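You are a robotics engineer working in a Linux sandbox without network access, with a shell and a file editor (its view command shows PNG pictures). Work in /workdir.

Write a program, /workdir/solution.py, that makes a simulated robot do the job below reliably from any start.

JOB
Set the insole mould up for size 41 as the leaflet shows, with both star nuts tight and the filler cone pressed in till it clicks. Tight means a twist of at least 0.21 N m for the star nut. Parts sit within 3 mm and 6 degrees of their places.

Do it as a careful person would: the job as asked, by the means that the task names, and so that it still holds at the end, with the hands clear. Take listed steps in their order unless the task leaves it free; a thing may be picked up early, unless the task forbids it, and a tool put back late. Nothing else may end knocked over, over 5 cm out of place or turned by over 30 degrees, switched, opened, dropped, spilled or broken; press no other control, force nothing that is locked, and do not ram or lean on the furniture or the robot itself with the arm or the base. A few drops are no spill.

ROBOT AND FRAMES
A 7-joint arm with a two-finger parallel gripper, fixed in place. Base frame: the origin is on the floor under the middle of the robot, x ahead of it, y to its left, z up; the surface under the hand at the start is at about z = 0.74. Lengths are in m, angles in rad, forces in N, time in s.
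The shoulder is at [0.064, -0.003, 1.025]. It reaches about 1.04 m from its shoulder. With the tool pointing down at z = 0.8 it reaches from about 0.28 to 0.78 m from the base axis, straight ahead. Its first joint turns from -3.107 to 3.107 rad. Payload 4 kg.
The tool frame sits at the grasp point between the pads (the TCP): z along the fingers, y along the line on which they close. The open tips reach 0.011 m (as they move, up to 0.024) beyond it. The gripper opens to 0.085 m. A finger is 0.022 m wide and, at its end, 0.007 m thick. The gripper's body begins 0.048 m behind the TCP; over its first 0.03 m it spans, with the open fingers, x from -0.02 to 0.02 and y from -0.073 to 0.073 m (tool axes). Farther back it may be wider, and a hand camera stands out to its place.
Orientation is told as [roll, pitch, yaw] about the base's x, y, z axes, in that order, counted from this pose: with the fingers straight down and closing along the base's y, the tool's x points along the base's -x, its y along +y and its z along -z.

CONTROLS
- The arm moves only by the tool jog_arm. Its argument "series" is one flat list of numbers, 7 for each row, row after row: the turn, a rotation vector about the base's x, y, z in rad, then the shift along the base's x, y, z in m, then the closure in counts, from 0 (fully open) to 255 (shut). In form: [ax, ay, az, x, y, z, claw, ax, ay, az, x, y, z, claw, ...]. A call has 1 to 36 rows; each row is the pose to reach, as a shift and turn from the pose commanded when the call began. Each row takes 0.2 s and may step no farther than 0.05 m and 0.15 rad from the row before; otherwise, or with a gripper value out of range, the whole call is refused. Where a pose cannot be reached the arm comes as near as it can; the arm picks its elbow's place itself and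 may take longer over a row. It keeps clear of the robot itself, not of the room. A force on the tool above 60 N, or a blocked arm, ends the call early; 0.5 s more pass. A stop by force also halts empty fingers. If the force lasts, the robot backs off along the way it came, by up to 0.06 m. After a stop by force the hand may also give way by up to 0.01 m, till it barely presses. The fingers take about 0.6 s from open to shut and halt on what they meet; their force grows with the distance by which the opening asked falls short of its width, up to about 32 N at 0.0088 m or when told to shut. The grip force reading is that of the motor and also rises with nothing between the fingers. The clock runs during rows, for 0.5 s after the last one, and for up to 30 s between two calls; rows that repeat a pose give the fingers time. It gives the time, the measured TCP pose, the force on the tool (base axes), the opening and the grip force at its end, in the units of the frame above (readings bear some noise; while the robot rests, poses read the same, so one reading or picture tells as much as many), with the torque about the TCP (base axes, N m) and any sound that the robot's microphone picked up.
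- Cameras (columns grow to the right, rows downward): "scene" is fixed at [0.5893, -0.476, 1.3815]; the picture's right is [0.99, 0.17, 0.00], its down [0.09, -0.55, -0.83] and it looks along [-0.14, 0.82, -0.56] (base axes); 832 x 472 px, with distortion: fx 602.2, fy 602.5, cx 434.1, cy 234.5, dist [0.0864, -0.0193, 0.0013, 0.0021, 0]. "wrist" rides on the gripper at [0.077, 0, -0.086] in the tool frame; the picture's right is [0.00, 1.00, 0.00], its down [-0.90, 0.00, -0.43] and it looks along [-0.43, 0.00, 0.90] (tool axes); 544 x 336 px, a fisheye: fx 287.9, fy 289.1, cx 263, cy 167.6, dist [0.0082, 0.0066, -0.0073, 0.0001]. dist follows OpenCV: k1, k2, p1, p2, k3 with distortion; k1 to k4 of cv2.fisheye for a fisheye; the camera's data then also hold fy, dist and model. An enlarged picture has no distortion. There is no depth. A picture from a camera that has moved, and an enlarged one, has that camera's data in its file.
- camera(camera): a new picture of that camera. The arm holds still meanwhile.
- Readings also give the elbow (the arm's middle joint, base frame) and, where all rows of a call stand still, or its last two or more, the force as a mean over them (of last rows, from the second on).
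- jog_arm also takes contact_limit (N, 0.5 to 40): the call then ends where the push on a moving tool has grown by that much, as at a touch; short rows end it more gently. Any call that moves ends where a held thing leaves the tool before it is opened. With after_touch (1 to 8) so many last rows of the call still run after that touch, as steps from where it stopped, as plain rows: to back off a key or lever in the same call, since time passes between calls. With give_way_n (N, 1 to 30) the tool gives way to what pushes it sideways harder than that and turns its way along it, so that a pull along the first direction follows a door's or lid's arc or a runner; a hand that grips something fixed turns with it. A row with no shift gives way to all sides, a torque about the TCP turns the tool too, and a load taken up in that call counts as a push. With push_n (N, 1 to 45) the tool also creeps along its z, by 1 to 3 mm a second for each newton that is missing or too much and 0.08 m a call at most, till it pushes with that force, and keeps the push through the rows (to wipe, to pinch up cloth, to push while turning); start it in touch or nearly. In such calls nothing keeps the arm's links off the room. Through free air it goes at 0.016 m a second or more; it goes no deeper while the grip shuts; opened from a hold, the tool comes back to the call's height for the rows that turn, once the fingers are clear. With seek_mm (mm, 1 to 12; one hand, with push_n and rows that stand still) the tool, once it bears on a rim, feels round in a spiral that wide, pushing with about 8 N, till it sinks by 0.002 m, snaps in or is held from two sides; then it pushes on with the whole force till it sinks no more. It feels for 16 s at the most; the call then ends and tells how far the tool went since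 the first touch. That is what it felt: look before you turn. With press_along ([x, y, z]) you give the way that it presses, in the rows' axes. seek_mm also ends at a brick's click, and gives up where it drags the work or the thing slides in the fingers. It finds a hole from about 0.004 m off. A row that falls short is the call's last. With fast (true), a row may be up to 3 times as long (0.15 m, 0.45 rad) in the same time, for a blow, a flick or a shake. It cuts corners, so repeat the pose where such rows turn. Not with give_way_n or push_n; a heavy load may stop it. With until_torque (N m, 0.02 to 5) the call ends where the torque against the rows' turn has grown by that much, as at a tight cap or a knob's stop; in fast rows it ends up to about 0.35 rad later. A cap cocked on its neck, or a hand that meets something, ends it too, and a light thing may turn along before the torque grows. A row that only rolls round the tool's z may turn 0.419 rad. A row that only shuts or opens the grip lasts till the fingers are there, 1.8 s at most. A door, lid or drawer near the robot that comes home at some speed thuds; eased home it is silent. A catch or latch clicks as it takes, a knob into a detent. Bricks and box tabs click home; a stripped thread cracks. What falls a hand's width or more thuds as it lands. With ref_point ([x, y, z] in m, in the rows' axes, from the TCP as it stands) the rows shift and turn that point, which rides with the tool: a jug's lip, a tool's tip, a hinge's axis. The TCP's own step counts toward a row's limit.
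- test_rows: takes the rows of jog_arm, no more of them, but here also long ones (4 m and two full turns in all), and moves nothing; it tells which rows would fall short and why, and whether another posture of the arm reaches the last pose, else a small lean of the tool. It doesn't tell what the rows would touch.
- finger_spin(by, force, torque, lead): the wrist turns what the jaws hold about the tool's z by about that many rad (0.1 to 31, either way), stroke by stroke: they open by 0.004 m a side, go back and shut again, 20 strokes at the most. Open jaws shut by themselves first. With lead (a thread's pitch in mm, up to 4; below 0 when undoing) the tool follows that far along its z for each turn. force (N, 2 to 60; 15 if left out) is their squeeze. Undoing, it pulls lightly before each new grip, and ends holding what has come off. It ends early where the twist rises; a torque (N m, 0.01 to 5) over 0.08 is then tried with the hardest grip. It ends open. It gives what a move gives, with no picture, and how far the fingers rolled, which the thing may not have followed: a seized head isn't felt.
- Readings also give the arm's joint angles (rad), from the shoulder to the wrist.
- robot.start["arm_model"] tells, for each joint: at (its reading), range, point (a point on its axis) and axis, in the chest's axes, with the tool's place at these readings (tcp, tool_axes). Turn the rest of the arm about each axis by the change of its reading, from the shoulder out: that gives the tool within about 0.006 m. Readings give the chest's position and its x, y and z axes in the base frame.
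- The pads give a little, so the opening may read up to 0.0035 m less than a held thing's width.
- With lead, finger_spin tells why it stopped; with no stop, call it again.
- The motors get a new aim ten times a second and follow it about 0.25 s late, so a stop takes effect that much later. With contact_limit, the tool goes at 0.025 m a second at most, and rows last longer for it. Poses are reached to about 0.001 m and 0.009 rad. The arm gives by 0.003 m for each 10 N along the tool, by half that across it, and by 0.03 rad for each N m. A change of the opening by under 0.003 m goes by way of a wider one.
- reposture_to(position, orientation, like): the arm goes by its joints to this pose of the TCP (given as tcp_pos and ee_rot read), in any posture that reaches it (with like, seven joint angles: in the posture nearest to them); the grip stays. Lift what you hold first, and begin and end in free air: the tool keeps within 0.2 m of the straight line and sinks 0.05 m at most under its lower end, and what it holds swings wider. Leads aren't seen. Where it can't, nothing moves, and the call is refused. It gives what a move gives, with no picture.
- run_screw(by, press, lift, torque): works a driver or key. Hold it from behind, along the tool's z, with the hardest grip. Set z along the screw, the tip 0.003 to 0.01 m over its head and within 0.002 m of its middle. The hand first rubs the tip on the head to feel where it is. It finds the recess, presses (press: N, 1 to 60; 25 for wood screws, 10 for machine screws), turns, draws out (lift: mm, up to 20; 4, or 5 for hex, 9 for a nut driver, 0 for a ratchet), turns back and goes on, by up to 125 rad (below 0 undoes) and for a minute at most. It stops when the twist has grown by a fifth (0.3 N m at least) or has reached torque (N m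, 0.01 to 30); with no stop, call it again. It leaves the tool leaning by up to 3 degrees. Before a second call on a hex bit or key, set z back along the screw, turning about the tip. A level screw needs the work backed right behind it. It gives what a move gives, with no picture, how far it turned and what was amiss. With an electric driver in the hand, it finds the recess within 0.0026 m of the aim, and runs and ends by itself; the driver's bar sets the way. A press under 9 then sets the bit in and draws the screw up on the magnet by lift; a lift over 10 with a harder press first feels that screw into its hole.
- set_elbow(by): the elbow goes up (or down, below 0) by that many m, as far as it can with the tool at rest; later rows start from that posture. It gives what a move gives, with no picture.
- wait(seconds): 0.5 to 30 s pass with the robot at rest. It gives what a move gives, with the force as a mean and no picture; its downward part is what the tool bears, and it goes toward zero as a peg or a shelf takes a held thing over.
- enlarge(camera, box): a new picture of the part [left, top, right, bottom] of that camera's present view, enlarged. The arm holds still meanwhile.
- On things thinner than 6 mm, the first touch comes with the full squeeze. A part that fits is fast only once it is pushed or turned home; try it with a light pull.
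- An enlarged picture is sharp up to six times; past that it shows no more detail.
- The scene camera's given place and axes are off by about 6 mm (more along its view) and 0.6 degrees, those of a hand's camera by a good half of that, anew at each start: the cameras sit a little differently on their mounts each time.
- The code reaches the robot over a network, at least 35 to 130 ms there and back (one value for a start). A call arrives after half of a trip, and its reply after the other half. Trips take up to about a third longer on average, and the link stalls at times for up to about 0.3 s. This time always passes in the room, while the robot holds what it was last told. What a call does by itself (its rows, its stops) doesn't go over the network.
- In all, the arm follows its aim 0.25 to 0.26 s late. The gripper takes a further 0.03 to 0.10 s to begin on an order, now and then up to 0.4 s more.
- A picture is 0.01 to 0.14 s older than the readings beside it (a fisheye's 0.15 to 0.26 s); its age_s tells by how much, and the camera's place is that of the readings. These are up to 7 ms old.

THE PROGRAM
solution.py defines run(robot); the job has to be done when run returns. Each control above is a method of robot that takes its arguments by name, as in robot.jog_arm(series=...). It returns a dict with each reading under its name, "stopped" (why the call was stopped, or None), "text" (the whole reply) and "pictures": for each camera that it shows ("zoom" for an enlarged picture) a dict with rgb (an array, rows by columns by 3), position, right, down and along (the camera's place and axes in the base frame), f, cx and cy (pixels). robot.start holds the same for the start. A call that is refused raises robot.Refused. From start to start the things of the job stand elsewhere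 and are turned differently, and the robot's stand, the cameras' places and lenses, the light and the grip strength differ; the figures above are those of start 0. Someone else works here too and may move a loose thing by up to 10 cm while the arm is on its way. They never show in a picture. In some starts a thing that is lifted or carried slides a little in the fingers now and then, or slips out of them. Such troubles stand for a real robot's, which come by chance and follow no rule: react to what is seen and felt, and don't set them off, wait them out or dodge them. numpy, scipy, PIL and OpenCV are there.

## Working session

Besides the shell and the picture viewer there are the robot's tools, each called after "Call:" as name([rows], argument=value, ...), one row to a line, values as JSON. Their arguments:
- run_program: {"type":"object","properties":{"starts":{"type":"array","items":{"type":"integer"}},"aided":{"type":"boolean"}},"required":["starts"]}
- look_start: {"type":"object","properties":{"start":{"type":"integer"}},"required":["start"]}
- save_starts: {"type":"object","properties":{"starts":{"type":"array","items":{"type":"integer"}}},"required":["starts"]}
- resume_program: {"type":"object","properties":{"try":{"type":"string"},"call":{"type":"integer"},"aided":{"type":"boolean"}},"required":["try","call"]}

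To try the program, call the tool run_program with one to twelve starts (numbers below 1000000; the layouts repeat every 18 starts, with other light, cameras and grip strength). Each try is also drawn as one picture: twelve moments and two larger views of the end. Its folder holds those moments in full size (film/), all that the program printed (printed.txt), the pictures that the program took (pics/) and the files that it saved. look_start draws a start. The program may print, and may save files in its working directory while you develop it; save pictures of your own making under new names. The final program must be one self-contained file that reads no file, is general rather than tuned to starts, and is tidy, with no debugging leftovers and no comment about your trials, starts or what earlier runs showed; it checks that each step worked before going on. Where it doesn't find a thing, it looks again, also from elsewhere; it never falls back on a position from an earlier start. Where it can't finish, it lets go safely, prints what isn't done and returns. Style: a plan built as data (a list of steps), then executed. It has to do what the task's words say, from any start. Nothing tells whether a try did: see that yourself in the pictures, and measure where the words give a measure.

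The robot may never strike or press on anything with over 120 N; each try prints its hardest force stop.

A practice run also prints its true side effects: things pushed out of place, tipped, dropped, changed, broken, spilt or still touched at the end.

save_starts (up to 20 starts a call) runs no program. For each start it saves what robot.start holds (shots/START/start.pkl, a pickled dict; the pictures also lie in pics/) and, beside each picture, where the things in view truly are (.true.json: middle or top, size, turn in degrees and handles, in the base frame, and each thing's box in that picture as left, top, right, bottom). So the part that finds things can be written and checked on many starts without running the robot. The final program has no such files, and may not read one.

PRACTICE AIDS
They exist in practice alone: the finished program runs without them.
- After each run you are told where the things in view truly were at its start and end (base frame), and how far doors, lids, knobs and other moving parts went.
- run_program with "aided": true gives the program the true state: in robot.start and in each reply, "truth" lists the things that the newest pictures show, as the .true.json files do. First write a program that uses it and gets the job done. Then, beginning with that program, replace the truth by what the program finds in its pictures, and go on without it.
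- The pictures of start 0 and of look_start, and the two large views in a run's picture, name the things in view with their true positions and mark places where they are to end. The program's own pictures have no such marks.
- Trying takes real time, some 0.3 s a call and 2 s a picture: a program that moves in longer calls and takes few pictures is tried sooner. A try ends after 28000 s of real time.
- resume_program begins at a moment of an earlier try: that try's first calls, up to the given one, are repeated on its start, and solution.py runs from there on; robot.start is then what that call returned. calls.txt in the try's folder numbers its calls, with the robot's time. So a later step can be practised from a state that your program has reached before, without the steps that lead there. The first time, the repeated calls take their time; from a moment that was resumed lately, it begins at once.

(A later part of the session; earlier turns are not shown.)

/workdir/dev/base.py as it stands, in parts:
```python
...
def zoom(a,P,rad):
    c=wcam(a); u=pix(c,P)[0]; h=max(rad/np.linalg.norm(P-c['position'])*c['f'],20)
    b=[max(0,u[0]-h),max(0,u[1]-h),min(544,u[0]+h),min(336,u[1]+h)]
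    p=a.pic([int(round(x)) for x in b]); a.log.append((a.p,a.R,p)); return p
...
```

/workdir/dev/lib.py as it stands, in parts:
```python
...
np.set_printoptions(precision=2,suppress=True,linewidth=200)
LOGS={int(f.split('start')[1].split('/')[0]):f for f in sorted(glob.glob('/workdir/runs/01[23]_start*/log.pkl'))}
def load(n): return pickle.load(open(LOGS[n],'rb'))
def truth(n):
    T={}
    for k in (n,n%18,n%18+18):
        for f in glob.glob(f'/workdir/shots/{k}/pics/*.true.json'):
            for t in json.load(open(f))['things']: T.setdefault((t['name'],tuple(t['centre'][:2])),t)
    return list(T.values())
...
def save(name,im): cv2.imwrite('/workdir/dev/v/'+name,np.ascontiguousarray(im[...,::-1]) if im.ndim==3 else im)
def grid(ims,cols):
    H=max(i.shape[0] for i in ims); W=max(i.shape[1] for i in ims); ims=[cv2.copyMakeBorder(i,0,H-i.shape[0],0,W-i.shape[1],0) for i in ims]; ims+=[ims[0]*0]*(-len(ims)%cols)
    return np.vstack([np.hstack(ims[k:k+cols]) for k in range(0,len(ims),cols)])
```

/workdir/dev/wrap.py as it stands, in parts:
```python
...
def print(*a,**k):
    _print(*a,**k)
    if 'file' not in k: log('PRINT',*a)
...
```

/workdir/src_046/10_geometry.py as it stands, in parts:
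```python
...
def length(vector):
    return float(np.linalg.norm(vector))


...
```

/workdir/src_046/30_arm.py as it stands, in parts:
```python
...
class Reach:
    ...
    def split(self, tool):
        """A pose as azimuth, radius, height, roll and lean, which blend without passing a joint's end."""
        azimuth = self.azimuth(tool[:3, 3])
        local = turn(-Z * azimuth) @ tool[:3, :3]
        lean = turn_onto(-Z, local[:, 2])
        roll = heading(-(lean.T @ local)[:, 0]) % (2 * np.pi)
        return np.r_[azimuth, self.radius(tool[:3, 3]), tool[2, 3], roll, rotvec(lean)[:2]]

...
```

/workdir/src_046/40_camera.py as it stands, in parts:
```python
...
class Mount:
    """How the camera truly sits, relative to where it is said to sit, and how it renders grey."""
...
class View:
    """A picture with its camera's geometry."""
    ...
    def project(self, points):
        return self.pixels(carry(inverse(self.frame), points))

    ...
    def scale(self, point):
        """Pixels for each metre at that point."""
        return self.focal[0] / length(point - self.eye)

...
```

Call:
run_program(starts=[160,161,162,163,164,165,166,167,168])

```text
start 160: the program ran to its end; ended at 957 s after 397 calls; force stops 0; side effects: none; picture: runs/046_start160/film.png
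truly, at the start (base frame, m): insole mould middle [0.471, 0.425, 0.767], turned -42.0 degrees; heel core middle [0.783, 0.173, 0.747], turned 66.0 degrees; arch core middle [0.757, 0.324, 0.747], turned 169.0 degrees; gold size plug middle [0.607, 0.083, 0.765], turned -45.0 degrees; ball core middle [0.582, 0.207, 0.765], turned -45.0 degrees; toe core middle [0.486, 0.222, 0.747], turned 121.0 degrees; guide pin middle [0.674, 0.306, 0.767], turned 135.0 degrees; guide pin middle [0.745, 0.235, 0.767], turned 135.0 degrees; clear mould plate middle [0.183, 0.667, 0.783], turned 49.0 degrees; star nut middle [0.386, 0.272, 0.749], turned -36.0 degrees; star nut middle [0.308, 0.403, 0.749], turned 164.0 degrees; filler cone middle [0.577, 0.493, 0.764], turned 47.0 degrees; grey size plug middle [0.564, 0.126, 0.765], turned -45.0 degrees; mould lid board middle [0.215, 0.64, 0.751], turned -41.0 degrees; mould parts board middle [0.639, 0.2, 0.749], turned -45.0 degrees
truly, at the end (base frame, m): insole mould middle [0.471, 0.425, 0.767], turned -42.0 degrees; heel core middle [0.4, 0.489, 0.761], turned 160.0 degrees; arch core middle [0.439, 0.449, 0.761], turned -42.0 degrees; gold size plug middle [0.48, 0.413, 0.761], turned -42.0 degrees; ball core middle [0.515, 0.386, 0.761], turned -42.0 degrees; toe core middle [0.554, 0.36, 0.761], turned 128.0 degrees; guide pin middle [0.34, 0.475, 0.776], turned 143.0 degrees; guide pin middle [0.536, 0.3, 0.776], turned 133.0 degrees; clear mould plate middle [0.471, 0.425, 0.789], turned -41.0 degrees; star nut middle [0.433, 0.382, 0.788], turned -62.0 degrees; star nut middle [0.509, 0.467, 0.788], turned 118.0 degrees; filler cone middle [0.53, 0.367, 0.795], turned 50.0 degrees; mould parts board middle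 [0.638, 0.2, 0.749], turned -45.0 degrees; grey size plug middle [0.564, 0.126, 0.765], turned -45.0 degrees; mould leaflet middle [0.656, 0.624, 0.873], turned -48.0 degrees
done: the mould is set up for size 41

start 161: the program ran to its end; ended at 926 s after 343 calls; force stops 0; side effects: none; picture: runs/046_start161/film.png
truly, at the start (base frame, m): insole mould middle [0.486, 0.386, 0.767], turned -47.0 degrees; heel core middle [0.675, 0.38, 0.747], turned -160.0 degrees; arch core middle [0.676, -0.033, 0.747], turned -112.0 degrees; gold size plug middle [0.617, 0.048, 0.765], turned -48.0 degrees; ball core middle [0.599, 0.172, 0.765], turned -48.0 degrees; toe core middle [0.357, 0.32, 0.747], turned -116.0 degrees; guide pin middle [0.695, 0.267, 0.767], turned 132.0 degrees; guide pin middle [0.762, 0.193, 0.767], turned 132.0 degrees; clear mould plate middle [0.233, 0.593, 0.769], turned 141.0 degrees; star nut middle [0.233, 0.429, 0.758], turned 22.0 degrees; star nut middle [0.468, 0.212, 0.749], turned 152.0 degrees; filler cone middle [0.864, 0.134, 0.764], turned 76.0 degrees; mould lid board middle [0.257, 0.609, 0.751], turned -43.0 degrees; grey size plug middle [0.577, 0.092, 0.765], turned -48.0 degrees
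truly, at the end (base frame, m): insole mould middle [0.486, 0.386, 0.767], turned -47.0 degrees; heel core middle [0.42, 0.456, 0.761], turned -100.0 degrees; arch core middle [0.456, 0.413, 0.761], turned -46.0 degrees; gold size plug middle [0.493, 0.374, 0.761], turned -48.0 degrees; ball core middle [0.527, 0.344, 0.761], turned -46.0 degrees; toe core middle [0.562, 0.315, 0.761], turned -128.0 degrees; guide pin middle [0.359, 0.448, 0.776], turned 126.0 degrees; guide pin middle [0.54, 0.256, 0.776], turned 131.0 degrees; clear mould plate middle [0.486, 0.386, 0.789], turned -46.0 degrees; star nut middle [0.528, 0.425, 0.788], turned -3.0 degrees; star nut middle [0.445, 0.347, 0.788], turned 107.0 degrees; filler cone middle [0.541, 0.323, 0.795], turned 75.0 degrees; mould parts board middle [0.655, 0.163, 0.749], turned -48.0 degrees; grey size plug middle [0.577, 0.092, 0.765], turned -48.0 degrees; mould leaflet middle [0.673, 0.623, 0.873], turned -51.0 degrees; mould lid board middle [0.257, 0.609, 0.751], turned -43.0 degrees
setback: the size plug 41 left the fingers
done: the mould is set up for size 41

start 162: the program ran to its end; ended at 969 s after 371 calls; force stops 0; side effects: none; picture: runs/046_start162/film.png
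truly, at the start (base frame, m): insole mould middle [0.426, 0.403, 0.767], turned -72.0 degrees; heel core middle [0.686, 0.071, 0.747], turned 23.0 degrees; arch core middle [0.806, 0.274, 0.747], turned 42.0 degrees; gold size plug middle [0.607, 0.083, 0.765], turned -45.0 degrees; ball core middle [0.582, 0.207, 0.765], turned -45.0 degrees; toe core middle [0.706, 0.247, 0.765], turned -152.0 degrees; guide pin middle [0.674, 0.306, 0.767], turned 135.0 degrees; guide pin middle [0.745, 0.235, 0.767], turned 135.0 degrees; clear mould plate middle [0.164, 0.685, 0.783], turned 45.0 degrees; star nut middle [0.179, 0.544, 0.758], turned -87.0 degrees; star nut middle [0.592, 0.476, 0.749], turned -64.0 degrees; filler cone middle [0.805, 0.144, 0.764], turned 7.0 degrees; grey size plug middle [0.564, 0.126, 0.765], turned -45.0 degrees; mould parts board middle [0.639, 0.2, 0.749], turned -45.0 degrees
truly, at the end (base frame, m): insole mould middle [0.426, 0.403, 0.767], turned -72.0 degrees; heel core middle [0.395, 0.494, 0.761], turned 70.0 degrees; arch core middle [0.41, 0.44, 0.761], turned -72.0 degrees; gold size plug middle [0.427, 0.389, 0.761], turned -72.0 degrees; ball core middle [0.445, 0.348, 0.761], turned -72.0 degrees; toe core middle [0.465, 0.306, 0.761], turned -152.0 degrees; guide pin middle [0.337, 0.513, 0.776], turned 135.0 degrees; guide pin middle [0.42, 0.262, 0.776], turned 134.0 degrees; clear mould plate middle [0.426, 0.403, 0.789], turned -72.0 degrees; star nut middle [0.48, 0.421, 0.788], turned -92.0 degrees; star nut middle [0.372, 0.385, 0.788], turned -31.0 degrees; filler cone middle [0.449, 0.323, 0.795], turned 11.0 degrees; grey size plug middle [0.564, 0.126, 0.765], turned -45.0 degrees; mould parts board middle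 [0.639, 0.2, 0.749], turned -45.0 degrees; mould leaflet middle [0.655, 0.621, 0.873], turned -45.0 degrees
truly, parts that move: shipping carton left wall turns from 90 (shut) to 0 (open) degrees: 2 at the start, 2 to 2 on the way, 2 at the end
setback: the toe core left the fingers
done: the mould is set up for size 41

start 163: the program ran to its end; ended at 923 s after 354 calls; force stops 0; side effects: none; picture: runs/046_start163/film.png
truly, at the start (base frame, m): insole mould middle [0.4, 0.369, 0.767], turned -137.0 degrees; heel core middle [0.577, 0.365, 0.747], turned 63.0 degrees; arch core middle [0.681, 0.103, 0.747], turned -70.0 degrees; gold size plug middle [0.528, 0.074, 0.765], turned -45.0 degrees; ball core middle [0.502, 0.198, 0.765], turned -45.0 degrees; toe core middle [0.702, 0.209, 0.765], turned 8.0 degrees; guide pin middle [0.594, 0.297, 0.767], turned 135.0 degrees; guide pin middle [0.665, 0.227, 0.767], turned 135.0 degrees; clear mould plate middle [0.055, 0.728, 0.768], turned -44.0 degrees; star nut middle [0.266, 0.525, 0.749], turned 26.0 degrees; star nut middle [0.189, 0.419, 0.749], turned -125.0 degrees; filler cone middle [0.655, 0.368, 0.755], turned -56.0 degrees; mould lid board middle [0.147, 0.635, 0.751], turned -45.0 degrees
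truly, at the end (base frame, m): insole mould middle [0.4, 0.369, 0.767], turned -137.0 degrees; heel core middle [0.471, 0.434, 0.761], turned 91.0 degrees; arch core middle [0.427, 0.398, 0.761], turned -137.0 degrees; gold size plug middle [0.387, 0.362, 0.761], turned -138.0 degrees; ball core middle [0.357, 0.328, 0.761], turned 43.0 degrees; toe core middle [0.328, 0.293, 0.761], turned 8.0 degrees; guide pin middle [0.463, 0.495, 0.776], turned 132.0 degrees; guide pin middle [0.269, 0.317, 0.776], turned 134.0 degrees; clear mould plate middle [0.4, 0.37, 0.789], turned -138.0 degrees; star nut middle [0.361, 0.411, 0.788], turned 23.0 degrees; star nut middle [0.438, 0.327, 0.788], turned -157.0 degrees; filler cone middle [0.336, 0.317, 0.795], turned 107.0 degrees; grey size plug middle [0.485, 0.116, 0.765], turned -45.0 degrees; mould parts board middle [0.559, 0.191, 0.749], turned -45.0 degrees; mould leaflet middle [0.629, 0.593, 0.873], turned -34.0 degrees; mould lid board middle [0.147, 0.635, 0.751], turned -45.0 degrees
done: the mould is set up for size 41

start 164: the program ran to its end; ended at 946 s after 355 calls; force stops 0; side effects: none; picture: runs/046_start164/film.png
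truly, at the start (base frame, m): insole mould middle [0.481, 0.51, 0.767], turned -32.0 degrees; heel core middle [0.75, 0.168, 0.747], turned -8.0 degrees; arch core middle [0.636, 0.097, 0.747], turned 123.0 degrees; gold size plug middle [0.607, 0.154, 0.765], turned -45.0 degrees; ball core middle [0.582, 0.278, 0.765], turned -45.0 degrees; toe core middle [0.676, 0.156, 0.747], turned 17.0 degrees; guide pin middle [0.674, 0.377, 0.767], turned 135.0 degrees; guide pin middle [0.745, 0.306, 0.767], turned 135.0 degrees; clear mould plate middle [0.156, 0.725, 0.783], turned 45.0 degrees; star nut middle [0.197, 0.507, 0.749], turned 129.0 degrees; star nut middle [0.365, 0.351, 0.749], turned -103.0 degrees; filler cone middle [0.839, 0.246, 0.764], turned 52.0 degrees; grey size plug middle [0.564, 0.197, 0.765], turned -45.0 degrees; mould parts board middle [0.639, 0.271, 0.749], turned -45.0 degrees
truly, at the end (base frame, m): insole mould middle [0.481, 0.51, 0.767], turned -32.0 degrees; heel core middle [0.399, 0.561, 0.761], turned -40.0 degrees; arch core middle [0.445, 0.528, 0.761], turned 148.0 degrees; gold size plug middle [0.491, 0.501, 0.761], turned -32.0 degrees; ball core middle [0.531, 0.48, 0.761], turned -32.0 degrees; toe core middle [0.572, 0.462, 0.761], turned -116.0 degrees; guide pin middle [0.342, 0.537, 0.776], turned 135.0 degrees; guide pin middle [0.566, 0.399, 0.776], turned 133.0 degrees; clear mould plate middle [0.481, 0.511, 0.789], turned -32.0 degrees; star nut middle [0.511, 0.559, 0.788], turned 30.0 degrees; star nut middle [0.451, 0.462, 0.788], turned -110.0 degrees; filler cone middle [0.549, 0.464, 0.795], turned 50.0 degrees; mould leaflet middle [0.704, 0.662, 0.873], turned -48.0 degrees; mould parts board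 middle [0.639, 0.271, 0.749], turned -45.0 degrees; grey size plug middle [0.564, 0.197, 0.765], turned -45.0 degrees
done: the mould is set up for size 41

start 165: the program ran to its end; ended at 932 s after 367 calls; force stops 0; side effects: none; picture: runs/046_start165/film.png
truly, at the start (base frame, m): insole mould middle [0.443, 0.536, 0.767], turned 137.0 degrees; heel core middle [0.76, 0.332, 0.765], turned -68.0 degrees; arch core middle [0.34, 0.34, 0.747], turned 153.0 degrees; gold size plug middle [0.566, 0.194, 0.765], turned -47.0 degrees; ball core middle [0.545, 0.318, 0.765], turned -47.0 degrees; toe core middle [0.293, 0.526, 0.747], turned 130.0 degrees; guide pin middle [0.641, 0.414, 0.767], turned 133.0 degrees; guide pin middle [0.709, 0.341, 0.767], turned 133.0 degrees; clear mould plate middle [0.171, 0.769, 0.783], turned 43.0 degrees; star nut middle [0.225, 0.606, 0.758], turned -109.0 degrees; star nut middle [0.269, 0.661, 0.758], turned 176.0 degrees; filler cone middle [0.75, 0.234, 0.764], turned -117.0 degrees; mould lid board middle [0.2, 0.738, 0.751], turned -47.0 degrees
truly, at the end (base frame, m): insole mould middle [0.443, 0.536, 0.767], turned 137.0 degrees; heel core middle [0.513, 0.47, 0.761], turned -67.0 degrees; arch core middle [0.475, 0.511, 0.761], turned 136.0 degrees; gold size plug middle [0.435, 0.547, 0.761], turned 137.0 degrees; ball core middle [0.4, 0.575, 0.761], turned -43.0 degrees; toe core middle [0.362, 0.602, 0.761], turned 131.0 degrees; guide pin middle [0.573, 0.482, 0.776], turned 137.0 degrees; guide pin middle [0.38, 0.663, 0.776], turned 170.0 degrees; clear mould plate middle [0.442, 0.536, 0.789], turned 137.0 degrees; star nut middle [0.404, 0.494, 0.788],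 turned -122.0 degrees; star nut middle [0.482, 0.577, 0.788], turned 175.0 degrees; filler cone middle [0.384, 0.595, 0.795], turned -114.0 degrees; mould leaflet middle [0.587, 0.774, 0.873], turned -51.0 degrees; mould lid board middle [0.2, 0.738, 0.751], turned -47.0 degrees; mould parts board middle [0.602, 0.309, 0.749], turned -47.0 degrees; grey size plug middle [0.525, 0.238, 0.765], turned -47.0 degrees
done: the mould is set up for size 41

start 166: the program ran to its end; ended at 903 s after 321 calls; force stops 0; side effects: none; picture: runs/046_start166/film.png
truly, at the start (base frame, m): insole mould middle [0.449, 0.423, 0.767], turned -56.0 degrees; heel core middle [0.471, 0.202, 0.747], turned -68.0 degrees; arch core middle [0.635, 0.239, 0.765], turned 37.0 degrees; gold size plug middle [0.607, 0.083, 0.765], turned -45.0 degrees; ball core middle [0.582, 0.207, 0.765], turned -45.0 degrees; toe core middle [0.767, 0.333, 0.747], turned 42.0 degrees; guide pin middle [0.674, 0.306, 0.767], turned 135.0 degrees; guide pin middle [0.745, 0.235, 0.767], turned 135.0 degrees; clear mould plate middle [0.145, 0.684, 0.783], turned 56.0 degrees; star nut middle [0.443, 0.622, 0.749], turned -53.0 degrees; star nut middle [0.335, 0.316, 0.749], turned 48.0 degrees; filler cone middle [0.817, 0.249, 0.764], turned -50.0 degrees; mould lid board middle [0.18, 0.661, 0.751], turned -34.0 degrees
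truly, at the end (base frame, m): insole mould middle [0.449, 0.423, 0.767], turned -56.0 degrees; heel core middle [0.395, 0.502, 0.761], turned -138.0 degrees; arch core middle [0.423, 0.454, 0.761], turned -56.0 degrees; gold size plug middle [0.454, 0.41, 0.761], turned -56.0 degrees; ball core middle [0.483, 0.375, 0.761], turned -56.0 degrees; toe core middle [0.513, 0.341, 0.761], turned 134.0 degrees; guide pin middle [0.333, 0.504, 0.776], turned 139.0 degrees; guide pin middle [0.482, 0.286, 0.776], turned 137.0 degrees; clear mould plate middle [0.449, 0.424, 0.789], turned -56.0 degrees; star nut middle [0.496, 0.455, 0.788], turned -78.0 degrees; star nut middle [0.402, 0.391, 0.788], turned 42.0 degrees; filler cone middle [0.493, 0.353, 0.795], turned -47.0 degrees; mould parts board middle [0.639, 0.2, 0.749], turned -45.0 degrees; grey size plug middle [0.564, 0.126, 0.765], turned -45.0 degrees; mould leaflet middle [0.614, 0.667, 0.873], turned -43.0 degrees
done: the mould is set up for size 41

start 167: the program ran to its end; ended at 933 s after 364 calls; force stops 0; side effects: none; picture: runs/046_start167/film.png
truly, at the start (base frame, m): insole mould middle [0.426, 0.469, 0.767], turned -45.0 degrees; heel core middle [0.441, 0.158, 0.747], turned 180.0 degrees; arch core middle [0.758, 0.174, 0.747], turned -153.0 degrees; gold size plug middle [0.571, 0.119, 0.765], turned -45.0 degrees; ball core middle [0.547, 0.243, 0.765], turned -45.0 degrees; toe core middle [0.524, 0.54, 0.747], turned 120.0 degrees; guide pin middle [0.639, 0.342, 0.767], turned 135.0 degrees; guide pin middle [0.709, 0.271, 0.767], turned 135.0 degrees; clear mould plate middle [0.149, 0.676, 0.783], turned 42.0 degrees; star nut middle [0.33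, 0.373, 0.749], turned 171.0 degrees; star nut middle [0.236, 0.432, 0.749], turned 32.0 degrees; filler cone middle [0.715, 0.346, 0.764], turned 10.0 degrees; grey size plug middle [0.529, 0.161, 0.765], turned -45.0 degrees; mould parts board middle [0.603, 0.235, 0.749], turned -45.0 degrees
truly, at the end (base frame, m): insole mould middle [0.426, 0.469, 0.767], turned -45.0 degrees; heel core middle [0.358, 0.536, 0.761], turned -164.0 degrees; arch core middle [0.396, 0.494, 0.761], turned -45.0 degrees; gold size plug middle [0.435, 0.457, 0.761], turned -45.0 degrees; ball core middle [0.469, 0.427, 0.761], turned -45.0 degrees; toe core middle [0.505, 0.4, 0.761], turned 121.0 degrees; guide pin middle [0.297, 0.527, 0.776], turned 130.0 degrees; guide pin middle [0.484, 0.34, 0.776], turned 131.0 degrees; clear mould plate middle [0.426, 0.469, 0.789], turned -45.0 degrees; star nut middle [0.386, 0.428, 0.788], turned 175.0 degrees; star nut middle [0.467, 0.509, 0.788], turned -2.0 degrees; filler cone middle [0.481, 0.407, 0.795], turned 10.0 degrees; mould parts board middle [0.603, 0.235, 0.749], turned -45.0 degrees; grey size plug middle [0.529, 0.161, 0.765], turned -45.0 degrees; mould leaflet middle [0.57, 0.709, 0.873], turned -51.0 degrees; mould lid board middle [0.177, 0.644, 0.751], turned -48.0 degrees
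done: the mould is set up for size 41

start 168: the program ran to its end; ended at 1054 s after 400 calls; force stops 0; side effects: none; picture: runs/046_start168/film.png
truly, at the start (base frame, m): insole mould middle [0.422, 0.46, 0.767], turned -56.0 degrees; heel core middle [0.339, 0.27, 0.747], turned -115.0 degrees; arch core middle [0.621, 0.37, 0.75], turned 132.0 degrees; gold size plug middle [0.536, 0.083, 0.765], turned -45.0 degrees; ball core middle [0.511, 0.207, 0.765], turned -45.0 degrees; toe core middle [0.236, 0.359, 0.747], turned 56.0 degrees; guide pin middle [0.603, 0.306, 0.767], turned 135.0 degrees; guide pin middle [0.674, 0.235, 0.767], turned 135.0 degrees; clear mould plate middle [0.115, 0.679, 0.783], turned 43.0 degrees; star nut middle [0.295, 0.636, 0.758], turned 26.0 degrees; star nut middle [0.152, 0.567, 0.758], turned 126.0 degrees; filler cone middle [0.458, 0.085, 0.764], turned -51.0 degrees; grey size plug middle [0.494, 0.126, 0.765], turned -45.0 degrees; mould parts board middle [0.568, 0.2, 0.749], turned -45.0 degrees
truly, at the end (base frame, m): insole mould middle [0.422, 0.46, 0.767], turned -56.0 degrees; heel core middle [0.368, 0.539, 0.761], turned -141.0 degrees; arch core middle [0.397, 0.491, 0.761], turned -56.0 degrees; gold size plug middle [0.427, 0.446, 0.761], turned -56.0 degrees; ball core middle [0.456, 0.412, 0.761], turned -56.0 degrees; toe core middle [0.486, 0.377, 0.761], turned 56.0 degrees; guide pin middle [0.306, 0.541, 0.776], turned 136.0 degrees; guide pin middle [0.455, 0.323, 0.776], turned 136.0 degrees; clear mould plate middle [0.422, 0.461, 0.789], turned -56.0 degrees; star nut middle [0.375, 0.428, 0.788], turned -18.0 degrees; star nut middle [0.469, 0.492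, 0.788], turned 105.0 degrees; filler cone middle [0.465, 0.39, 0.795], turned -46.0 degrees; mould leaflet middle [0.577, 0.627, 0.873], turned -48.0 degrees; mould parts board middle [0.568, 0.2, 0.749], turned -45.0 degrees; grey size plug middle [0.494, 0.126, 0.765], turned -45.0 degrees
done: the mould is set up for size 41
```

```bash
cd /workdir; python3 - <<'EOF'
exec(open('/workdir/dev/lib.py').read())
for n in range(18):
    print(n,sorted({(t['name'],t['tilt']) for t in truth(n) if t.get('tilt',0)>3 and 'leaflet' not in t['name'] and any(w in t['name'] for w in('core','plug','pin','nut','cone','plate'))}))
EOF
cat /tmp/m2.py; ls runs/046_start164; cat runs/046_start164/printed.txt
```

```text
0 []
1 [('filler cone', 75)]
2 [('arch core', 180)]
3 []
4 []
5 []
6 [('arch core', 90)]
7 []
8 [('heel core', 180)]
9 []
10 []
11 []
12 []
13 [('filler cone', 75)]
14 []
15 [('arch core', 90), ('heel core', 90), ('toe core', 180)]
16 [('heel core', 180)]
17 []
exec(open('/tmp/m.py').read().split("for s,t")[0])
rows=[]
for s,t in D.items():
    m,p,y=(np.array(x.split(),float) for x in t.split('|')); P=p.reshape(-1,2); a=np.radians(m[2])
    R=lambda a:np.array([[np.cos(a),-np.sin(a)],[np.sin(a),np.cos(a)]])
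    L=(P-m[:2])@R(a); Q=S.copy()
    if L[8,1]>0: Q[[8,9]]=Q[[9,8]]
    k=[0,1,2,3,4,5,6,8,9]; A=Q[k]-Q[k].mean(0); B=P[k]-P[k].mean(0); a=np.arctan2((A[:,0]*B[:,1]-A[:,1]*B[:,0]).sum(),(A*B).sum())
    c=(m[:2]+P[8]+P[9])/3; L=(P-c)@R(a); rows.append([*L[7],*L[10],*(L[10]-L[7]),*L[5],*L[6]]); print(s,np.round(rows[-1],1),'%.1f'%np.hypot(*(L[10]-(82,-3))))
rows=np.array(rows); print(rows.mean(0).round(2),rows.std(0).round(2))
calls.txt
film
film.png
pics
printed.txt
solution.py
done: the mould is set up for size 41
```

Call:
run_program(starts=[169,170,171,172,173,174,175,176,177])

```text
start 169: the program ran to its end; ended at 989 s after 405 calls; force stops 0; side effects: none; picture: runs/047_start169/film.png
truly, at the start (base frame, m): insole mould middle [0.462, 0.433, 0.767], turned -45.0 degrees; heel core middle [0.353, 0.231, 0.747], turned 59.0 degrees; arch core middle [0.496, 0.261, 0.747], turned 136.0 degrees; gold size plug middle [0.594, 0.078, 0.765], turned -46.0 degrees; ball core middle [0.572, 0.202, 0.765], turned -46.0 degrees; toe core middle [0.424, 0.3, 0.747], turned 173.0 degrees; guide pin middle [0.667, 0.299, 0.767], turned 134.0 degrees; guide pin middle [0.736, 0.227, 0.767], turned 134.0 degrees; clear mould plate middle [0.149, 0.729, 0.769], turned 126.0 degrees; star nut middle [0.364, 0.334, 0.749], turned -76.0 degrees; star nut middle [0.494, 0.574, 0.749], turned 17.0 degrees; filler cone middle [0.687, 0.018, 0.764], turned 128.0 degrees; grey size plug middle [0.553, 0.122, 0.765], turned -46.0 degrees; mould parts board middle [0.629, 0.194, 0.749], turned -46.0 degrees
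truly, at the end (base frame, m): insole mould middle [0.462, 0.433, 0.767], turned -45.0 degrees; heel core middle [0.394, 0.502, 0.761], turned 18.0 degrees; arch core middle [0.431, 0.459, 0.761], turned -45.0 degrees; gold size plug middle [0.47, 0.421, 0.761], turned -45.0 degrees; ball core middle [0.504, 0.392, 0.761], turned -45.0 degrees; toe core middle [0.54, 0.365, 0.761], turned 175.0 degrees; guide pin middle [0.333, 0.492, 0.776], turned 131.0 degrees; guide pin middle [0.519, 0.304, 0.776], turned 139.0 degrees; clear mould plate middle [0.462, 0.433, 0.789], turned -45.0 degrees; star nut middle [0.421, 0.393, 0.788], turned -123.0 degrees; star nut middle [0.502, 0.474, 0.788], turned -8.0 degrees; filler cone middle [0.517, 0.371, 0.795], turned 129.0 degrees; mould parts board middle [0.629, 0.194, 0.749], turned -46.0 degrees; grey size plug middle [0.553, 0.122, 0.765], turned -46.0 degrees; mould leaflet middle [0.623, 0.648, 0.873], turned -44.0 degrees; mould lid board middle [0.235, 0.646, 0.751], turned -47.0 degrees
done: the mould is set up for size 41

start 170: the program ran to its end; ended at 914 s after 354 calls; force stops 0; side effects: none; picture: runs/047_start170/film.png
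truly, at the start (base frame, m): insole mould middle [0.517, 0.353, 0.767], turned -24.0 degrees; heel core middle [0.775, 0.002, 0.747], turned 137.0 degrees; arch core middle [0.5, 0.01, 0.747], turned 143.0 degrees; gold size plug middle [0.642, -0.023, 0.765], turned -45.0 degrees; ball core middle [0.617, 0.101, 0.765], turned -45.0 degrees; toe core middle [0.617, -0.086, 0.747], turned -49.0 degrees; guide pin middle [0.709, 0.2, 0.767], turned 135.0 degrees; guide pin middle [0.78, 0.129, 0.767], turned 135.0 degrees; clear mould plate middle [0.199, 0.575, 0.783], turned 45.0 degrees; star nut middle [0.412, 0.213, 0.749], turned 116.0 degrees; star nut middle [0.319, 0.541, 0.758], turned -127.0 degrees; filler cone middle [0.432, 0.128, 0.764], turned 151.0 degrees; grey size plug middle [0.6, 0.02, 0.765], turned -45.0 degrees; mould parts board middle [0.674, 0.094, 0.749], turned -45.0 degrees
truly, at the end (base frame, m): insole mould middle [0.517, 0.353, 0.767], turned -24.0 degrees; heel core middle [0.429, 0.391, 0.761], turned -169.0 degrees; arch core middle [0.479, 0.366, 0.761], turned -24.0 degrees; gold size plug middle [0.528, 0.345, 0.761], turned -24.0 degrees; ball core middle [0.571, 0.33, 0.761], turned -24.0 degrees; toe core middle [0.615, 0.317, 0.761], turned -108.0 degrees; guide pin middle [0.376, 0.36, 0.776], turned 141.0 degrees; guide pin middle [0.618, 0.254, 0.776], turned 141.0 degrees; clear mould plate middle [0.518, 0.353, 0.789], turned -24.0 degrees; star nut middle [0.494, 0.301, 0.788], turned 78.0 degrees; star nut middle [0.54, 0.405, 0.788], turned -163.0 degrees; filler cone middle [0.593, 0.316, 0.795], turned 157.0 degrees; mould leaflet middle [0.703, 0.516, 0.873], turned -42.0 degrees; mould parts board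 middle [0.674, 0.094, 0.749], turned -45.0 degrees; grey size plug middle [0.6, 0.02, 0.765], turned -45.0 degrees
done: the mould is set up for size 41

start 171: the program ran to its end; ended at 874 s after 332 calls; force stops 0; side effects: none; picture: runs/047_start171/film.png
truly, at the start (base frame, m): insole mould middle [0.353, 0.479, 0.767], turned -46.0 degrees; heel core middle [0.219, 0.443, 0.747], turned 97.0 degrees; arch core middle [0.716, 0.31, 0.747], turned -96.0 degrees; gold size plug middle [0.487, 0.118, 0.765], turned -43.0 degrees; ball core middle [0.458, 0.241, 0.765], turned -43.0 degrees; toe core middle [0.391, 0.209, 0.765], turned 169.0 degrees; guide pin middle [0.546, 0.343, 0.767], turned 137.0 degrees; guide pin middle [0.619, 0.275, 0.767], turned 137.0 degrees; clear mould plate middle [0.068, 0.686, 0.783], turned 42.0 degrees; star nut middle [0.254, 0.388, 0.749], turned 65.0 degrees; star nut middle [0.05, 0.497, 0.758], turned 126.0 degrees; filler cone middle [0.334, 0.322, 0.764], turned 4.0 degrees; mould lid board middle [0.096, 0.655, 0.751], turned -48.0 degrees
truly, at the end (base frame, m): insole mould middle [0.353, 0.479, 0.767], turned -46.0 degrees; heel core middle [0.286, 0.548, 0.761], turned 140.0 degrees; arch core middle [0.323, 0.505, 0.761], turned -46.0 degrees; gold size plug middle [0.36, 0.467, 0.761], turned -46.0 degrees; ball core middle [0.395, 0.437, 0.761], turned -46.0 degrees; toe core middle [0.43, 0.409, 0.761], turned 168.0 degrees; guide pin middle [0.225, 0.539, 0.776], turned 130.0 degrees; guide pin middle [0.409, 0.35, 0.776], turned 141.0 degrees; clear mould plate middle [0.353, 0.479, 0.789], turned -45.0 degrees; star nut middle [0.312, 0.439, 0.788], turned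 56.0 degrees; star nut middle [0.394, 0.519, 0.788], turned 115.0 degrees; filler cone middle [0.408, 0.417, 0.795], turned 3.0 degrees; mould parts board middle [0.515, 0.236, 0.749], turned -43.0 degrees; mould leaflet middle [0.526, 0.685, 0.873], turned -31.0 degrees; grey size plug middle [0.443, 0.159, 0.765], turned -43.0 degrees; mould lid board middle [0.096, 0.655, 0.751], turned -48.0 degrees
done: the mould is set up for size 41

start 172: the program ran to its end; ended at 939 s after 363 calls; force stops 0; side effects: none; picture: runs/047_start172/film.png
truly, at the start (base frame, m): insole mould middle [0.457, 0.441, 0.767], turned -44.0 degrees; heel core middle [0.775, 0.143, 0.747], turned -136.0 degrees; arch core middle [0.655, 0.429, 0.747], turned -72.0 degrees; gold size plug middle [0.594, 0.071, 0.765], turned -43.0 degrees; ball core middle [0.566, 0.194, 0.765], turned -43.0 degrees; toe core middle [0.709, 0.156, 0.765], turned 176.0 degrees; guide pin middle [0.654, 0.296, 0.767], turned 137.0 degrees; guide pin middle [0.727, 0.227, 0.767], turned 137.0 degrees; clear mould plate middle [0.145, 0.726, 0.769], turned 119.0 degrees; star nut middle [0.305, 0.4, 0.749], turned 43.0 degrees; star nut middle [0.242, 0.512, 0.758], turned -51.0 degrees; filler cone middle [0.361, 0.276, 0.764], turned 177.0 degrees; mould lid board middle [0.215, 0.629, 0.751], turned -41.0 degrees
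truly, at the end (base frame, m): insole mould middle [0.457, 0.441, 0.767], turned -44.0 degrees; heel core middle [0.387, 0.507, 0.761], turned 121.0 degrees; arch core middle [0.425, 0.466, 0.761], turned -44.0 degrees; gold size plug middle [0.465, 0.429, 0.761], turned -44.0 degrees; ball core middle [0.5, 0.401, 0.761], turned -44.0 degrees; toe core middle [0.537, 0.374, 0.761], turned 176.0 degrees; guide pin middle [0.327, 0.496, 0.776], turned 131.0 degrees; guide pin middle [0.518, 0.314, 0.776], turned 131.0 degrees; clear mould plate middle [0.457, 0.442, 0.789], turned -44.0 degrees; star nut middle [0.417, 0.4, 0.788], turned 0.0 degrees; star nut middle [0.496, 0.482, 0.788], turned -63.0 degrees; filler cone middle [0.514, 0.382, 0.795], turned 179.0 degrees; mould parts board middle [0.622, 0.188, 0.749], turned -43.0 degrees; mould leaflet middle [0.676, 0.619, 0.873], turned -40.0 degrees; grey size plug middle [0.55, 0.112, 0.765], turned -43.0 degrees; mould lid board middle [0.215, 0.629, 0.751], turned -41.0 degrees
done: the mould is set up for size 41

start 173: the program ran to its end; ended at 917 s after 365 calls; force stops 0; side effects: none; picture: runs/047_start173/film.png
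truly, at the start (base frame, m): insole mould middle [0.455, 0.377, 0.767], turned -42.0 degrees; heel core middle [0.38, 0.204, 0.747], turned -140.0 degrees; arch core middle [0.681, 0.177, 0.765], turned -29.0 degrees; gold size plug middle [0.588, 0.008, 0.765], turned -49.0 degrees; ball core middle [0.572, 0.133, 0.765], turned -49.0 degrees; toe core middle [0.309, 0.303, 0.747], turned 46.0 degrees; guide pin middle [0.671, 0.225, 0.767], turned 131.0 degrees; guide pin middle [0.736, 0.15, 0.767], turned 131.0 degrees; clear mould plate middle [0.182, 0.604, 0.783], turned 43.0 degrees; star nut middle [0.284, 0.383, 0.749], turned 11.0 degrees; star nut middle [0.218, 0.328, 0.749], turned -25.0 degrees; filler cone middle [0.848, 0.239, 0.764], turned -91.0 degrees; grey size plug middle [0.549, 0.053, 0.765], turned -49.0 degrees; mould parts board middle [0.628, 0.122, 0.749], turned -49.0 degrees; mould leaflet middle [0.608, 0.593, 0.873], turned -49.0 degrees
truly, at the end (base frame, m): insole mould middle [0.455, 0.377, 0.767], turned -42.0 degrees; heel core middle [0.384, 0.442, 0.761], turned -170.0 degrees; arch core middle [0.423, 0.402, 0.761], turned -42.0 degrees; gold size plug middle [0.464, 0.365, 0.761], turned -43.0 degrees; ball core middle [0.499, 0.338, 0.761], turned -43.0 degrees; toe core middle [0.537, 0.312, 0.761], turned -10.0 degrees; guide pin middle [0.324, 0.43, 0.776], turned 129.0 degrees; guide pin middle [0.519, 0.252, 0.776], turned 128.0 degrees; clear mould plate middle [0.456, 0.378, 0.789], turned -42.0 degrees; star nut middle [0.417, 0.335, 0.788], turned -1.0 degrees; star nut middle [0.493, 0.42, 0.788], turned -60.0 degrees; filler cone middle [0.514, 0.319, 0.795], turned -88.0 degrees; mould parts board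 middle [0.628, 0.122, 0.749], turned -49.0 degrees; mould leaflet middle [0.608, 0.593, 0.873], turned -49.0 degrees; grey size plug middle [0.549, 0.053, 0.765], turned -49.0 degrees; mould lid board middle [0.21, 0.574, 0.751], turned -47.0 degrees
done: the mould is set up for size 41

start 174: the program ran to its end; ended at 894 s after 347 calls; force stops 0; side effects: none; picture: runs/047_start174/film.png
truly, at the start (base frame, m): insole mould middle [0.467, 0.359, 0.767], turned -45.0 degrees; heel core middle [0.356, 0.283, 0.747], turned -73.0 degrees; arch core middle [0.755, 0.183, 0.765], turned -36.0 degrees; gold size plug middle [0.593, 0.002, 0.765], turned -44.0 degrees; ball core middle [0.566, 0.125, 0.765], turned -44.0 degrees; toe core middle [0.777, 0.095, 0.747], turned -49.0 degrees; guide pin middle [0.655, 0.226, 0.767], turned 136.0 degrees; guide pin middle [0.727, 0.157, 0.767], turned 136.0 degrees; clear mould plate middle [0.16, 0.623, 0.783], turned 35.0 degrees; star nut middle [0.453, 0.551, 0.749], turned -92.0 degrees; star nut middle [0.585, 0.436, 0.749], turned 143.0 degrees; filler cone middle [0.698, -0.038, 0.764], turned -97.0 degrees; mould lid board middle [0.184, 0.588, 0.751], turned -55.0 degrees
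truly, at the end (base frame, m): insole mould middle [0.467, 0.359, 0.767], turned -45.0 degrees; heel core middle [0.399, 0.427, 0.761], turned -30.0 degrees; arch core middle [0.436, 0.386, 0.761], turned -45.0 degrees; gold size plug middle [0.474, 0.347, 0.761], turned -45.0 degrees; ball core middle [0.509, 0.318, 0.761], turned -45.0 degrees; toe core middle [0.545, 0.291, 0.761], turned -47.0 degrees; guide pin middle [0.338, 0.417, 0.776], turned 132.0 degrees; guide pin middle [0.525, 0.231, 0.776], turned 134.0 degrees; clear mould plate middle [0.468, 0.36, 0.789], turned -45.0 degrees; star nut middle [0.507, 0.4, 0.788], turned -124.0 degrees; star nut middle [0.427, 0.319, 0.788], turned 115.0 degrees; filler cone middle [0.524, 0.298, 0.795], turned -96.0 degrees; mould parts board middle [0.622, 0.119, 0.749], turned -44.0 degrees; grey size plug middle [0.55, 0.043, 0.765], turned -44.0 degrees; mould leaflet middle [0.663, 0.562, 0.873], turned -48.0 degrees
done: the mould is set up for size 41

start 175: the program ran to its end; ended at 1035 s after 418 calls; force stops 0; side effects: none; picture: runs/047_start175/film.png
truly, at the start (base frame, m): insole mould middle [0.495, 0.39, 0.767], turned -47.0 degrees; heel core middle [0.654, 0.392, 0.747], turned 0.0 degrees; arch core middle [0.752, 0.301, 0.747], turned -31.0 degrees; gold size plug middle [0.633, 0.049, 0.765], turned -43.0 degrees; ball core middle [0.604, 0.172, 0.765], turned -43.0 degrees; toe core middle [0.423, 0.177, 0.747], turned 84.0 degrees; guide pin middle [0.692, 0.274, 0.767], turned 137.0 degrees; guide pin middle [0.765, 0.206, 0.767], turned 137.0 degrees; clear mould plate middle [0.225, 0.627, 0.783], turned 39.0 degrees; star nut middle [0.37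, 0.31, 0.749], turned -151.0 degrees; star nut middle [0.283, 0.512, 0.758], turned 12.0 degrees; filler cone middle [0.839, 0.269, 0.755], turned 167.0 degrees; grey size plug middle [0.589, 0.09, 0.765], turned -43.0 degrees; mould parts board middle [0.66, 0.167, 0.749], turned -43.0 degrees; mould leaflet middle [0.726, 0.567, 0.873], turned -55.0 degrees
truly, at the end (base frame, m): insole mould middle [0.494, 0.389, 0.767], turned -47.0 degrees; heel core middle [0.429, 0.459, 0.761], turned -32.0 degrees; arch core middle [0.465, 0.416, 0.761], turned -47.0 degrees; gold size plug middle [0.502, 0.378, 0.761], turned -47.0 degrees; ball core middle [0.535, 0.347, 0.761], turned -47.0 degrees; toe core middle [0.57, 0.318, 0.761], turned 78.0 degrees; guide pin middle [0.368, 0.451, 0.776], turned 140.0 degrees; guide pin middle [0.548, 0.259, 0.776], turned 140.0 degrees; clear mould plate middle [0.495, 0.389, 0.789], turned -47.0 degrees; star nut middle [0.453, 0.35, 0.788], turned 173.0 degrees; star nut middle [0.536, 0.428, 0.788], turned -5.0 degrees; filler cone middle [0.549, 0.326, 0.795], turned 82.0 degrees; mould leaflet middle [0.726, 0.567, 0.873], turned -55.0 degrees; mould parts board middle [0.66, 0.167, 0.749], turned -43.0 degrees; grey size plug middle [0.589, 0.09, 0.765], turned -43.0 degrees; mould lid board middle [0.252, 0.594, 0.751], turned -51.0 degrees
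done: the mould is set up for size 41

start 176: the program ran to its end; ended at 1088 s after 439 calls; force stops 0; side effects: none; picture: runs/047_start176/film.png
truly, at the start (base frame, m): insole mould middle [0.364, 0.478, 0.767], turned -137.0 degrees; heel core middle [0.371, 0.221, 0.747], turned -101.0 degrees; arch core middle [0.8, 0.296, 0.747], turned -80.0 degrees; gold size plug middle [0.607, 0.083, 0.765], turned -45.0 degrees; ball core middle [0.582, 0.207, 0.765], turned -45.0 degrees; toe core middle [0.332, 0.29, 0.747], turned -21.0 degrees; guide pin middle [0.674, 0.306, 0.767], turned 135.0 degrees; guide pin middle [0.745, 0.235, 0.767], turned 135.0 degrees; clear mould plate middle [0.188, 0.665, 0.783], turned 45.0 degrees; star nut middle [0.553, 0.419, 0.749], turned -27.0 degrees; star nut middle [0.266, 0.56, 0.758], turned 160.0 degrees; filler cone middle [0.403, 0.324, 0.764], turned 164.0 degrees; grey size plug middle [0.564, 0.126, 0.765], turned -45.0 degrees; mould lid board middle [0.218, 0.635, 0.751], turned -45.0 degrees
truly, at the end (base frame, m): insole mould middle [0.364, 0.478, 0.767], turned -137.0 degrees; heel core middle [0.433, 0.544, 0.761], turned -130.0 degrees; arch core middle [0.39, 0.508, 0.761], turned -137.0 degrees; gold size plug middle [0.352, 0.471, 0.761], turned -137.0 degrees; ball core middle [0.322, 0.438, 0.761], turned 43.0 degrees; toe core middle [0.293, 0.402, 0.761], turned 15.0 degrees; guide pin middle [0.425, 0.605, 0.776], turned 145.0 degrees; guide pin middle [0.233, 0.424, 0.776], turned 145.0 degrees; clear mould plate middle [0.364, 0.478, 0.789], turned -137.0 degrees; star nut middle [0.403, 0.437, 0.788], turned -37.0 degrees; star nut middle [0.325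, 0.52, 0.788], turned 144.0 degrees; filler cone middle [0.301, 0.424, 0.795], turned 161.0 degrees; mould lid board middle [0.218, 0.635, 0.751], turned -45.0 degrees; mould leaflet middle [0.668, 0.61, 0.873], turned -44.0 degrees; grey size plug middle [0.564, 0.126, 0.765], turned -45.0 degrees; mould parts board middle [0.639, 0.2, 0.749], turned -45.0 degrees
done: the mould is set up for size 41

start 177: the program ran to its end; ended at 1096 s after 457 calls; force stops 0; side effects: none; picture: runs/047_start177/film.png
truly, at the start (base frame, m): insole mould middle [0.387, 0.459, 0.767], turned 59.0 degrees; heel core middle [0.436, 0.178, 0.754], turned -46.0 degrees; arch core middle [0.527, 0.076, 0.751], turned 12.0 degrees; gold size plug middle [0.571, 0.119, 0.765], turned -45.0 degrees; ball core middle [0.547, 0.243, 0.765], turned -45.0 degrees; toe core middle [0.706, 0.151, 0.747], turned 66.0 degrees; guide pin middle [0.639, 0.342, 0.767], turned 135.0 degrees; guide pin middle [0.709, 0.271, 0.767], turned 135.0 degrees; clear mould plate middle [0.176, 0.683, 0.783], turned 48.0 degrees; star nut middle [0.341, 0.699, 0.758], turned -53.0 degrees; star nut middle [0.17, 0.498, 0.758], turned -61.0 degrees; filler cone middle [0.483, 0.321, 0.764], turned -152.0 degrees; grey size plug middle [0.529, 0.161, 0.765], turned -45.0 degrees; mould parts board middle [0.603, 0.235, 0.749], turned -45.0 degrees
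truly, at the end (base frame, m): insole mould middle [0.387, 0.459, 0.767], turned 59.0 degrees; heel core middle [0.337, 0.377, 0.761], turned -93.0 degrees; arch core middle [0.369, 0.423, 0.761], turned 58.0 degrees; gold size plug middle [0.397, 0.469, 0.761], turned 59.0 degrees; ball core middle [0.417, 0.509, 0.761], turned -122.0 degrees; toe core middle [0.435, 0.551, 0.761], turned 66.0 degrees; guide pin middle [0.361, 0.321, 0.776], turned 137.0 degrees; guide pin middle [0.499, 0.546, 0.776], turned 137.0 degrees; clear mould plate middle [0.388, 0.46, 0.789], turned 58.0 degrees; star nut middle [0.338, 0.489, 0.788], turned -84.0 degrees; star nut middle [0.436, 0.429, 0.788], turned -79.0 degrees; filler cone middle [0.434, 0.529, 0.795], turned -155.0 degrees; mould leaflet middle [0.62, 0.663, 0.873], turned -49.0 degrees; mould lid board middle [0.207, 0.655, 0.751], turned -42.0 degrees; mould parts board middle [0.603, 0.235, 0.749], turned -45.0 degrees; grey size plug middle [0.529, 0.161, 0.765], turned -45.0 degrees
done: the mould is set up for size 41
```

```bash
cd /workdir; cat > /tmp/m3.py <<'EOF'
import numpy as np
# mould x y yaw | heel arch plug ball toe pin pin plate nut nut cone | yaws arch plug ball plate
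D={160:"471 425 -42|400 489 439 449 480 413 515 386 554 360 340 475 536 300 471 425 433 382 509 467 530 367|-42 -42 -42 -41",
161:"486 386 -47|420 456 456 413 493 374 527 344 562 315 359 448 540 256 486 386 528 425 445 347 541 323|-46 -48 -46 -46",
162:"426 403 -72|395 494 410 440 427 389 445 348 465 306 337 513 420 262 426 403 480 421 372 385 449 323|-72 -72 -72 -72",
163:"400 369 -137|471 434 427 398 387 362 357 328 328 293 463 495 269 317 400 370 361 411 438 327 336 317|-137 -138 43 -138",
164:"481 510 -32|399 561 445 528 491 501 531 480 572 462 342 537 566 399 481 511 511 559 451 462 549 464|148 -32 -32 -32",
165:"443 536 137|513 470 475 511 435 547 400 575 362 602 573 482 380 663 442 536 404 494 482 577 384 595|136 137 -43 137",
166:"449 423 -56|395 502 423 454 454 410 483 375 513 341 333 504 482 286 449 424 496 455 402 391 493 353|-56 -56 -56 -56",
167:"426 469 -45|358 536 396 494 435 457 469 427 505 400 297 527 484 340 426 469 386 428 467 509 481 407|-45 -45 -45 -45",
168:"422 460 -56|368 539 397 491 427 446 456 412 486 377 306 541 455 323 422 461 375 428 469 492 465 390|-56 -56 -56 -56",
169:"462 433 -45|394 502 431 459 470 421 504 392 540 365 333 492 519 304 462 433 421 393 502 474 517 371|-45 -45 -45 -45",
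170:"517 353 -24|429 391 479 366 528 345 571 330 615 317 376 360 618 254 518 353 494 301 540 405 593 316|-24 -24 -24 -24",
171:"353 479 -46|286 548 323 505 360 467 395 437 430 409 225 539 409 350 353 479 312 439 394 519 408 417|-46 -46 -46 -45",
172:"457 441 -44|387 507 425 466 465 429 500 401 537 374 327 496 518 314 457 442 417 400 496 482 514 382|-44 -44 -44 -44",
173:"455 377 -42|384 442 423 402 464 365 499 338 537 312 324 430 519 252 456 378 417 335 493 420 514 319|-42 -43 -43 -42",
174:"467 359 -45|399 427 436 386 474 347 509 318 545 291 338 417 525 231 468 360 507 400 427 319 524 298|-45 -45 -45 -45",
175:"494 389 -47|429 459 465 416 502 378 535 347 570 318 368 451 548 259 495 389 453 350 536 428 549 326|-47 -47 -47 -47",
176:"364 478 -137|433 544 390 508 352 471 322 438 293 402 425 605 233 424 364 478 403 437 325 520 301 424|-137 -137 43 -137",
177:"387 459 59|337 377 369 423 397 469 417 509 435 551 361 321 499 546 388 460 338 489 436 429 434 529|58 59 -122 58"}
S=np.array([(-96,0),(-40,-3.6),(14,-3),(59,1),(104,7),(-132,-50),(132,-50),(0,0),(0,-57),(0,57),(83,-3)],float)
for s,t in D.items():
    m,p,y=(np.array(x.split(),float) for x in t.split('|')); P=p.reshape(-1,2); best=None
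    for a in np.radians(m[2]+np.linspace(-.5,.5,11)):
        L=(P-m[:2])@np.array([[np.cos(a),-np.sin(a)],[np.sin(a),np.cos(a)]]); Q=S.copy()
        if L[8,1]>0: Q[[8,9]]=Q[[9,8]]
        e=np.hypot(*(L-Q).T)
        if best is None or (e**2).sum()<(best**2).sum(): best=e
    print(s,'max %.1f mm (part %d)'%(best.max(),best.argmax()),'yaw',np.abs((y-m[2]+90)%180-90).max())
EOF
python3 /tmp/m3.py; cat > dev/u10.py <<'EOF'
exec(open('/workdir/dev/lib.py').read())
ims=[]
def crops(d,word,n):
    t=[t for t in truth(n) if word in t['name']][0]; best=[]
    for f in sorted(glob.glob(d+'/pics/*zoom.json'))[:40]:
        m=json.load(open(f)); im=cv2.imread(f[:-4]+'png')[...,::-1]; v=View({**m,'rgb':im},Mount()); p=v.project(np.array(t['centre'])); 
        if length(p-v.size/2)<.2*v.size.min() and length(v.eye-t['centre'])<.25:
            r=int(.03*v.scale(np.array(t['centre']))); x,y=np.int32(p); c=im[max(y-r,0):y+r,max(x-r,0):x+r]; best.append(cv2.resize(c,(250,250)))
    for b in best[:2]: cv2.putText(b,f"{word} tilt {t['tilt']}",(4,18),0,.6,(255,255,255),2); ims.append(b)
for d,w in (('046_start164','arch'),('046_start166','arch'),('047_start170','heel'),('046_start166','heel'),('047_start177','toe'),('046_start166','toe')):
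    crops('/workdir/runs/'+d,w,int(d[-3:])%18)
save('u10.png',grid(ims,4))
EOF
python3 dev/u10.py
```

```text
160 max 1.2 mm (part 4) yaw 1.0
161 max 0.6 mm (part 10) yaw 1.0
162 max 0.9 mm (part 0) yaw 0.0
163 max 2.0 mm (part 10) yaw 1.0
164 max 1.4 mm (part 4) yaw 0.0
165 max 1.0 mm (part 7) yaw 1.0
166 max 1.0 mm (part 7) yaw 0.0
167 max 1.8 mm (part 10) yaw 0.0
168 max 1.2 mm (part 10) yaw 0.0
169 max 1.4 mm (part 10) yaw 0.0
170 max 1.5 mm (part 10) yaw 0.0
171 max 0.7 mm (part 10) yaw 1.0
172 max 1.1 mm (part 10) yaw 0.0
173 max 1.4 mm (part 7) yaw 1.0
174 max 1.4 mm (part 7) yaw 0.0
175 max 1.4 mm (part 2) yaw 0.0
176 max 1.2 mm (part 3) yaw 0.0
177 max 1.4 mm (part 7) yaw 1.0
```

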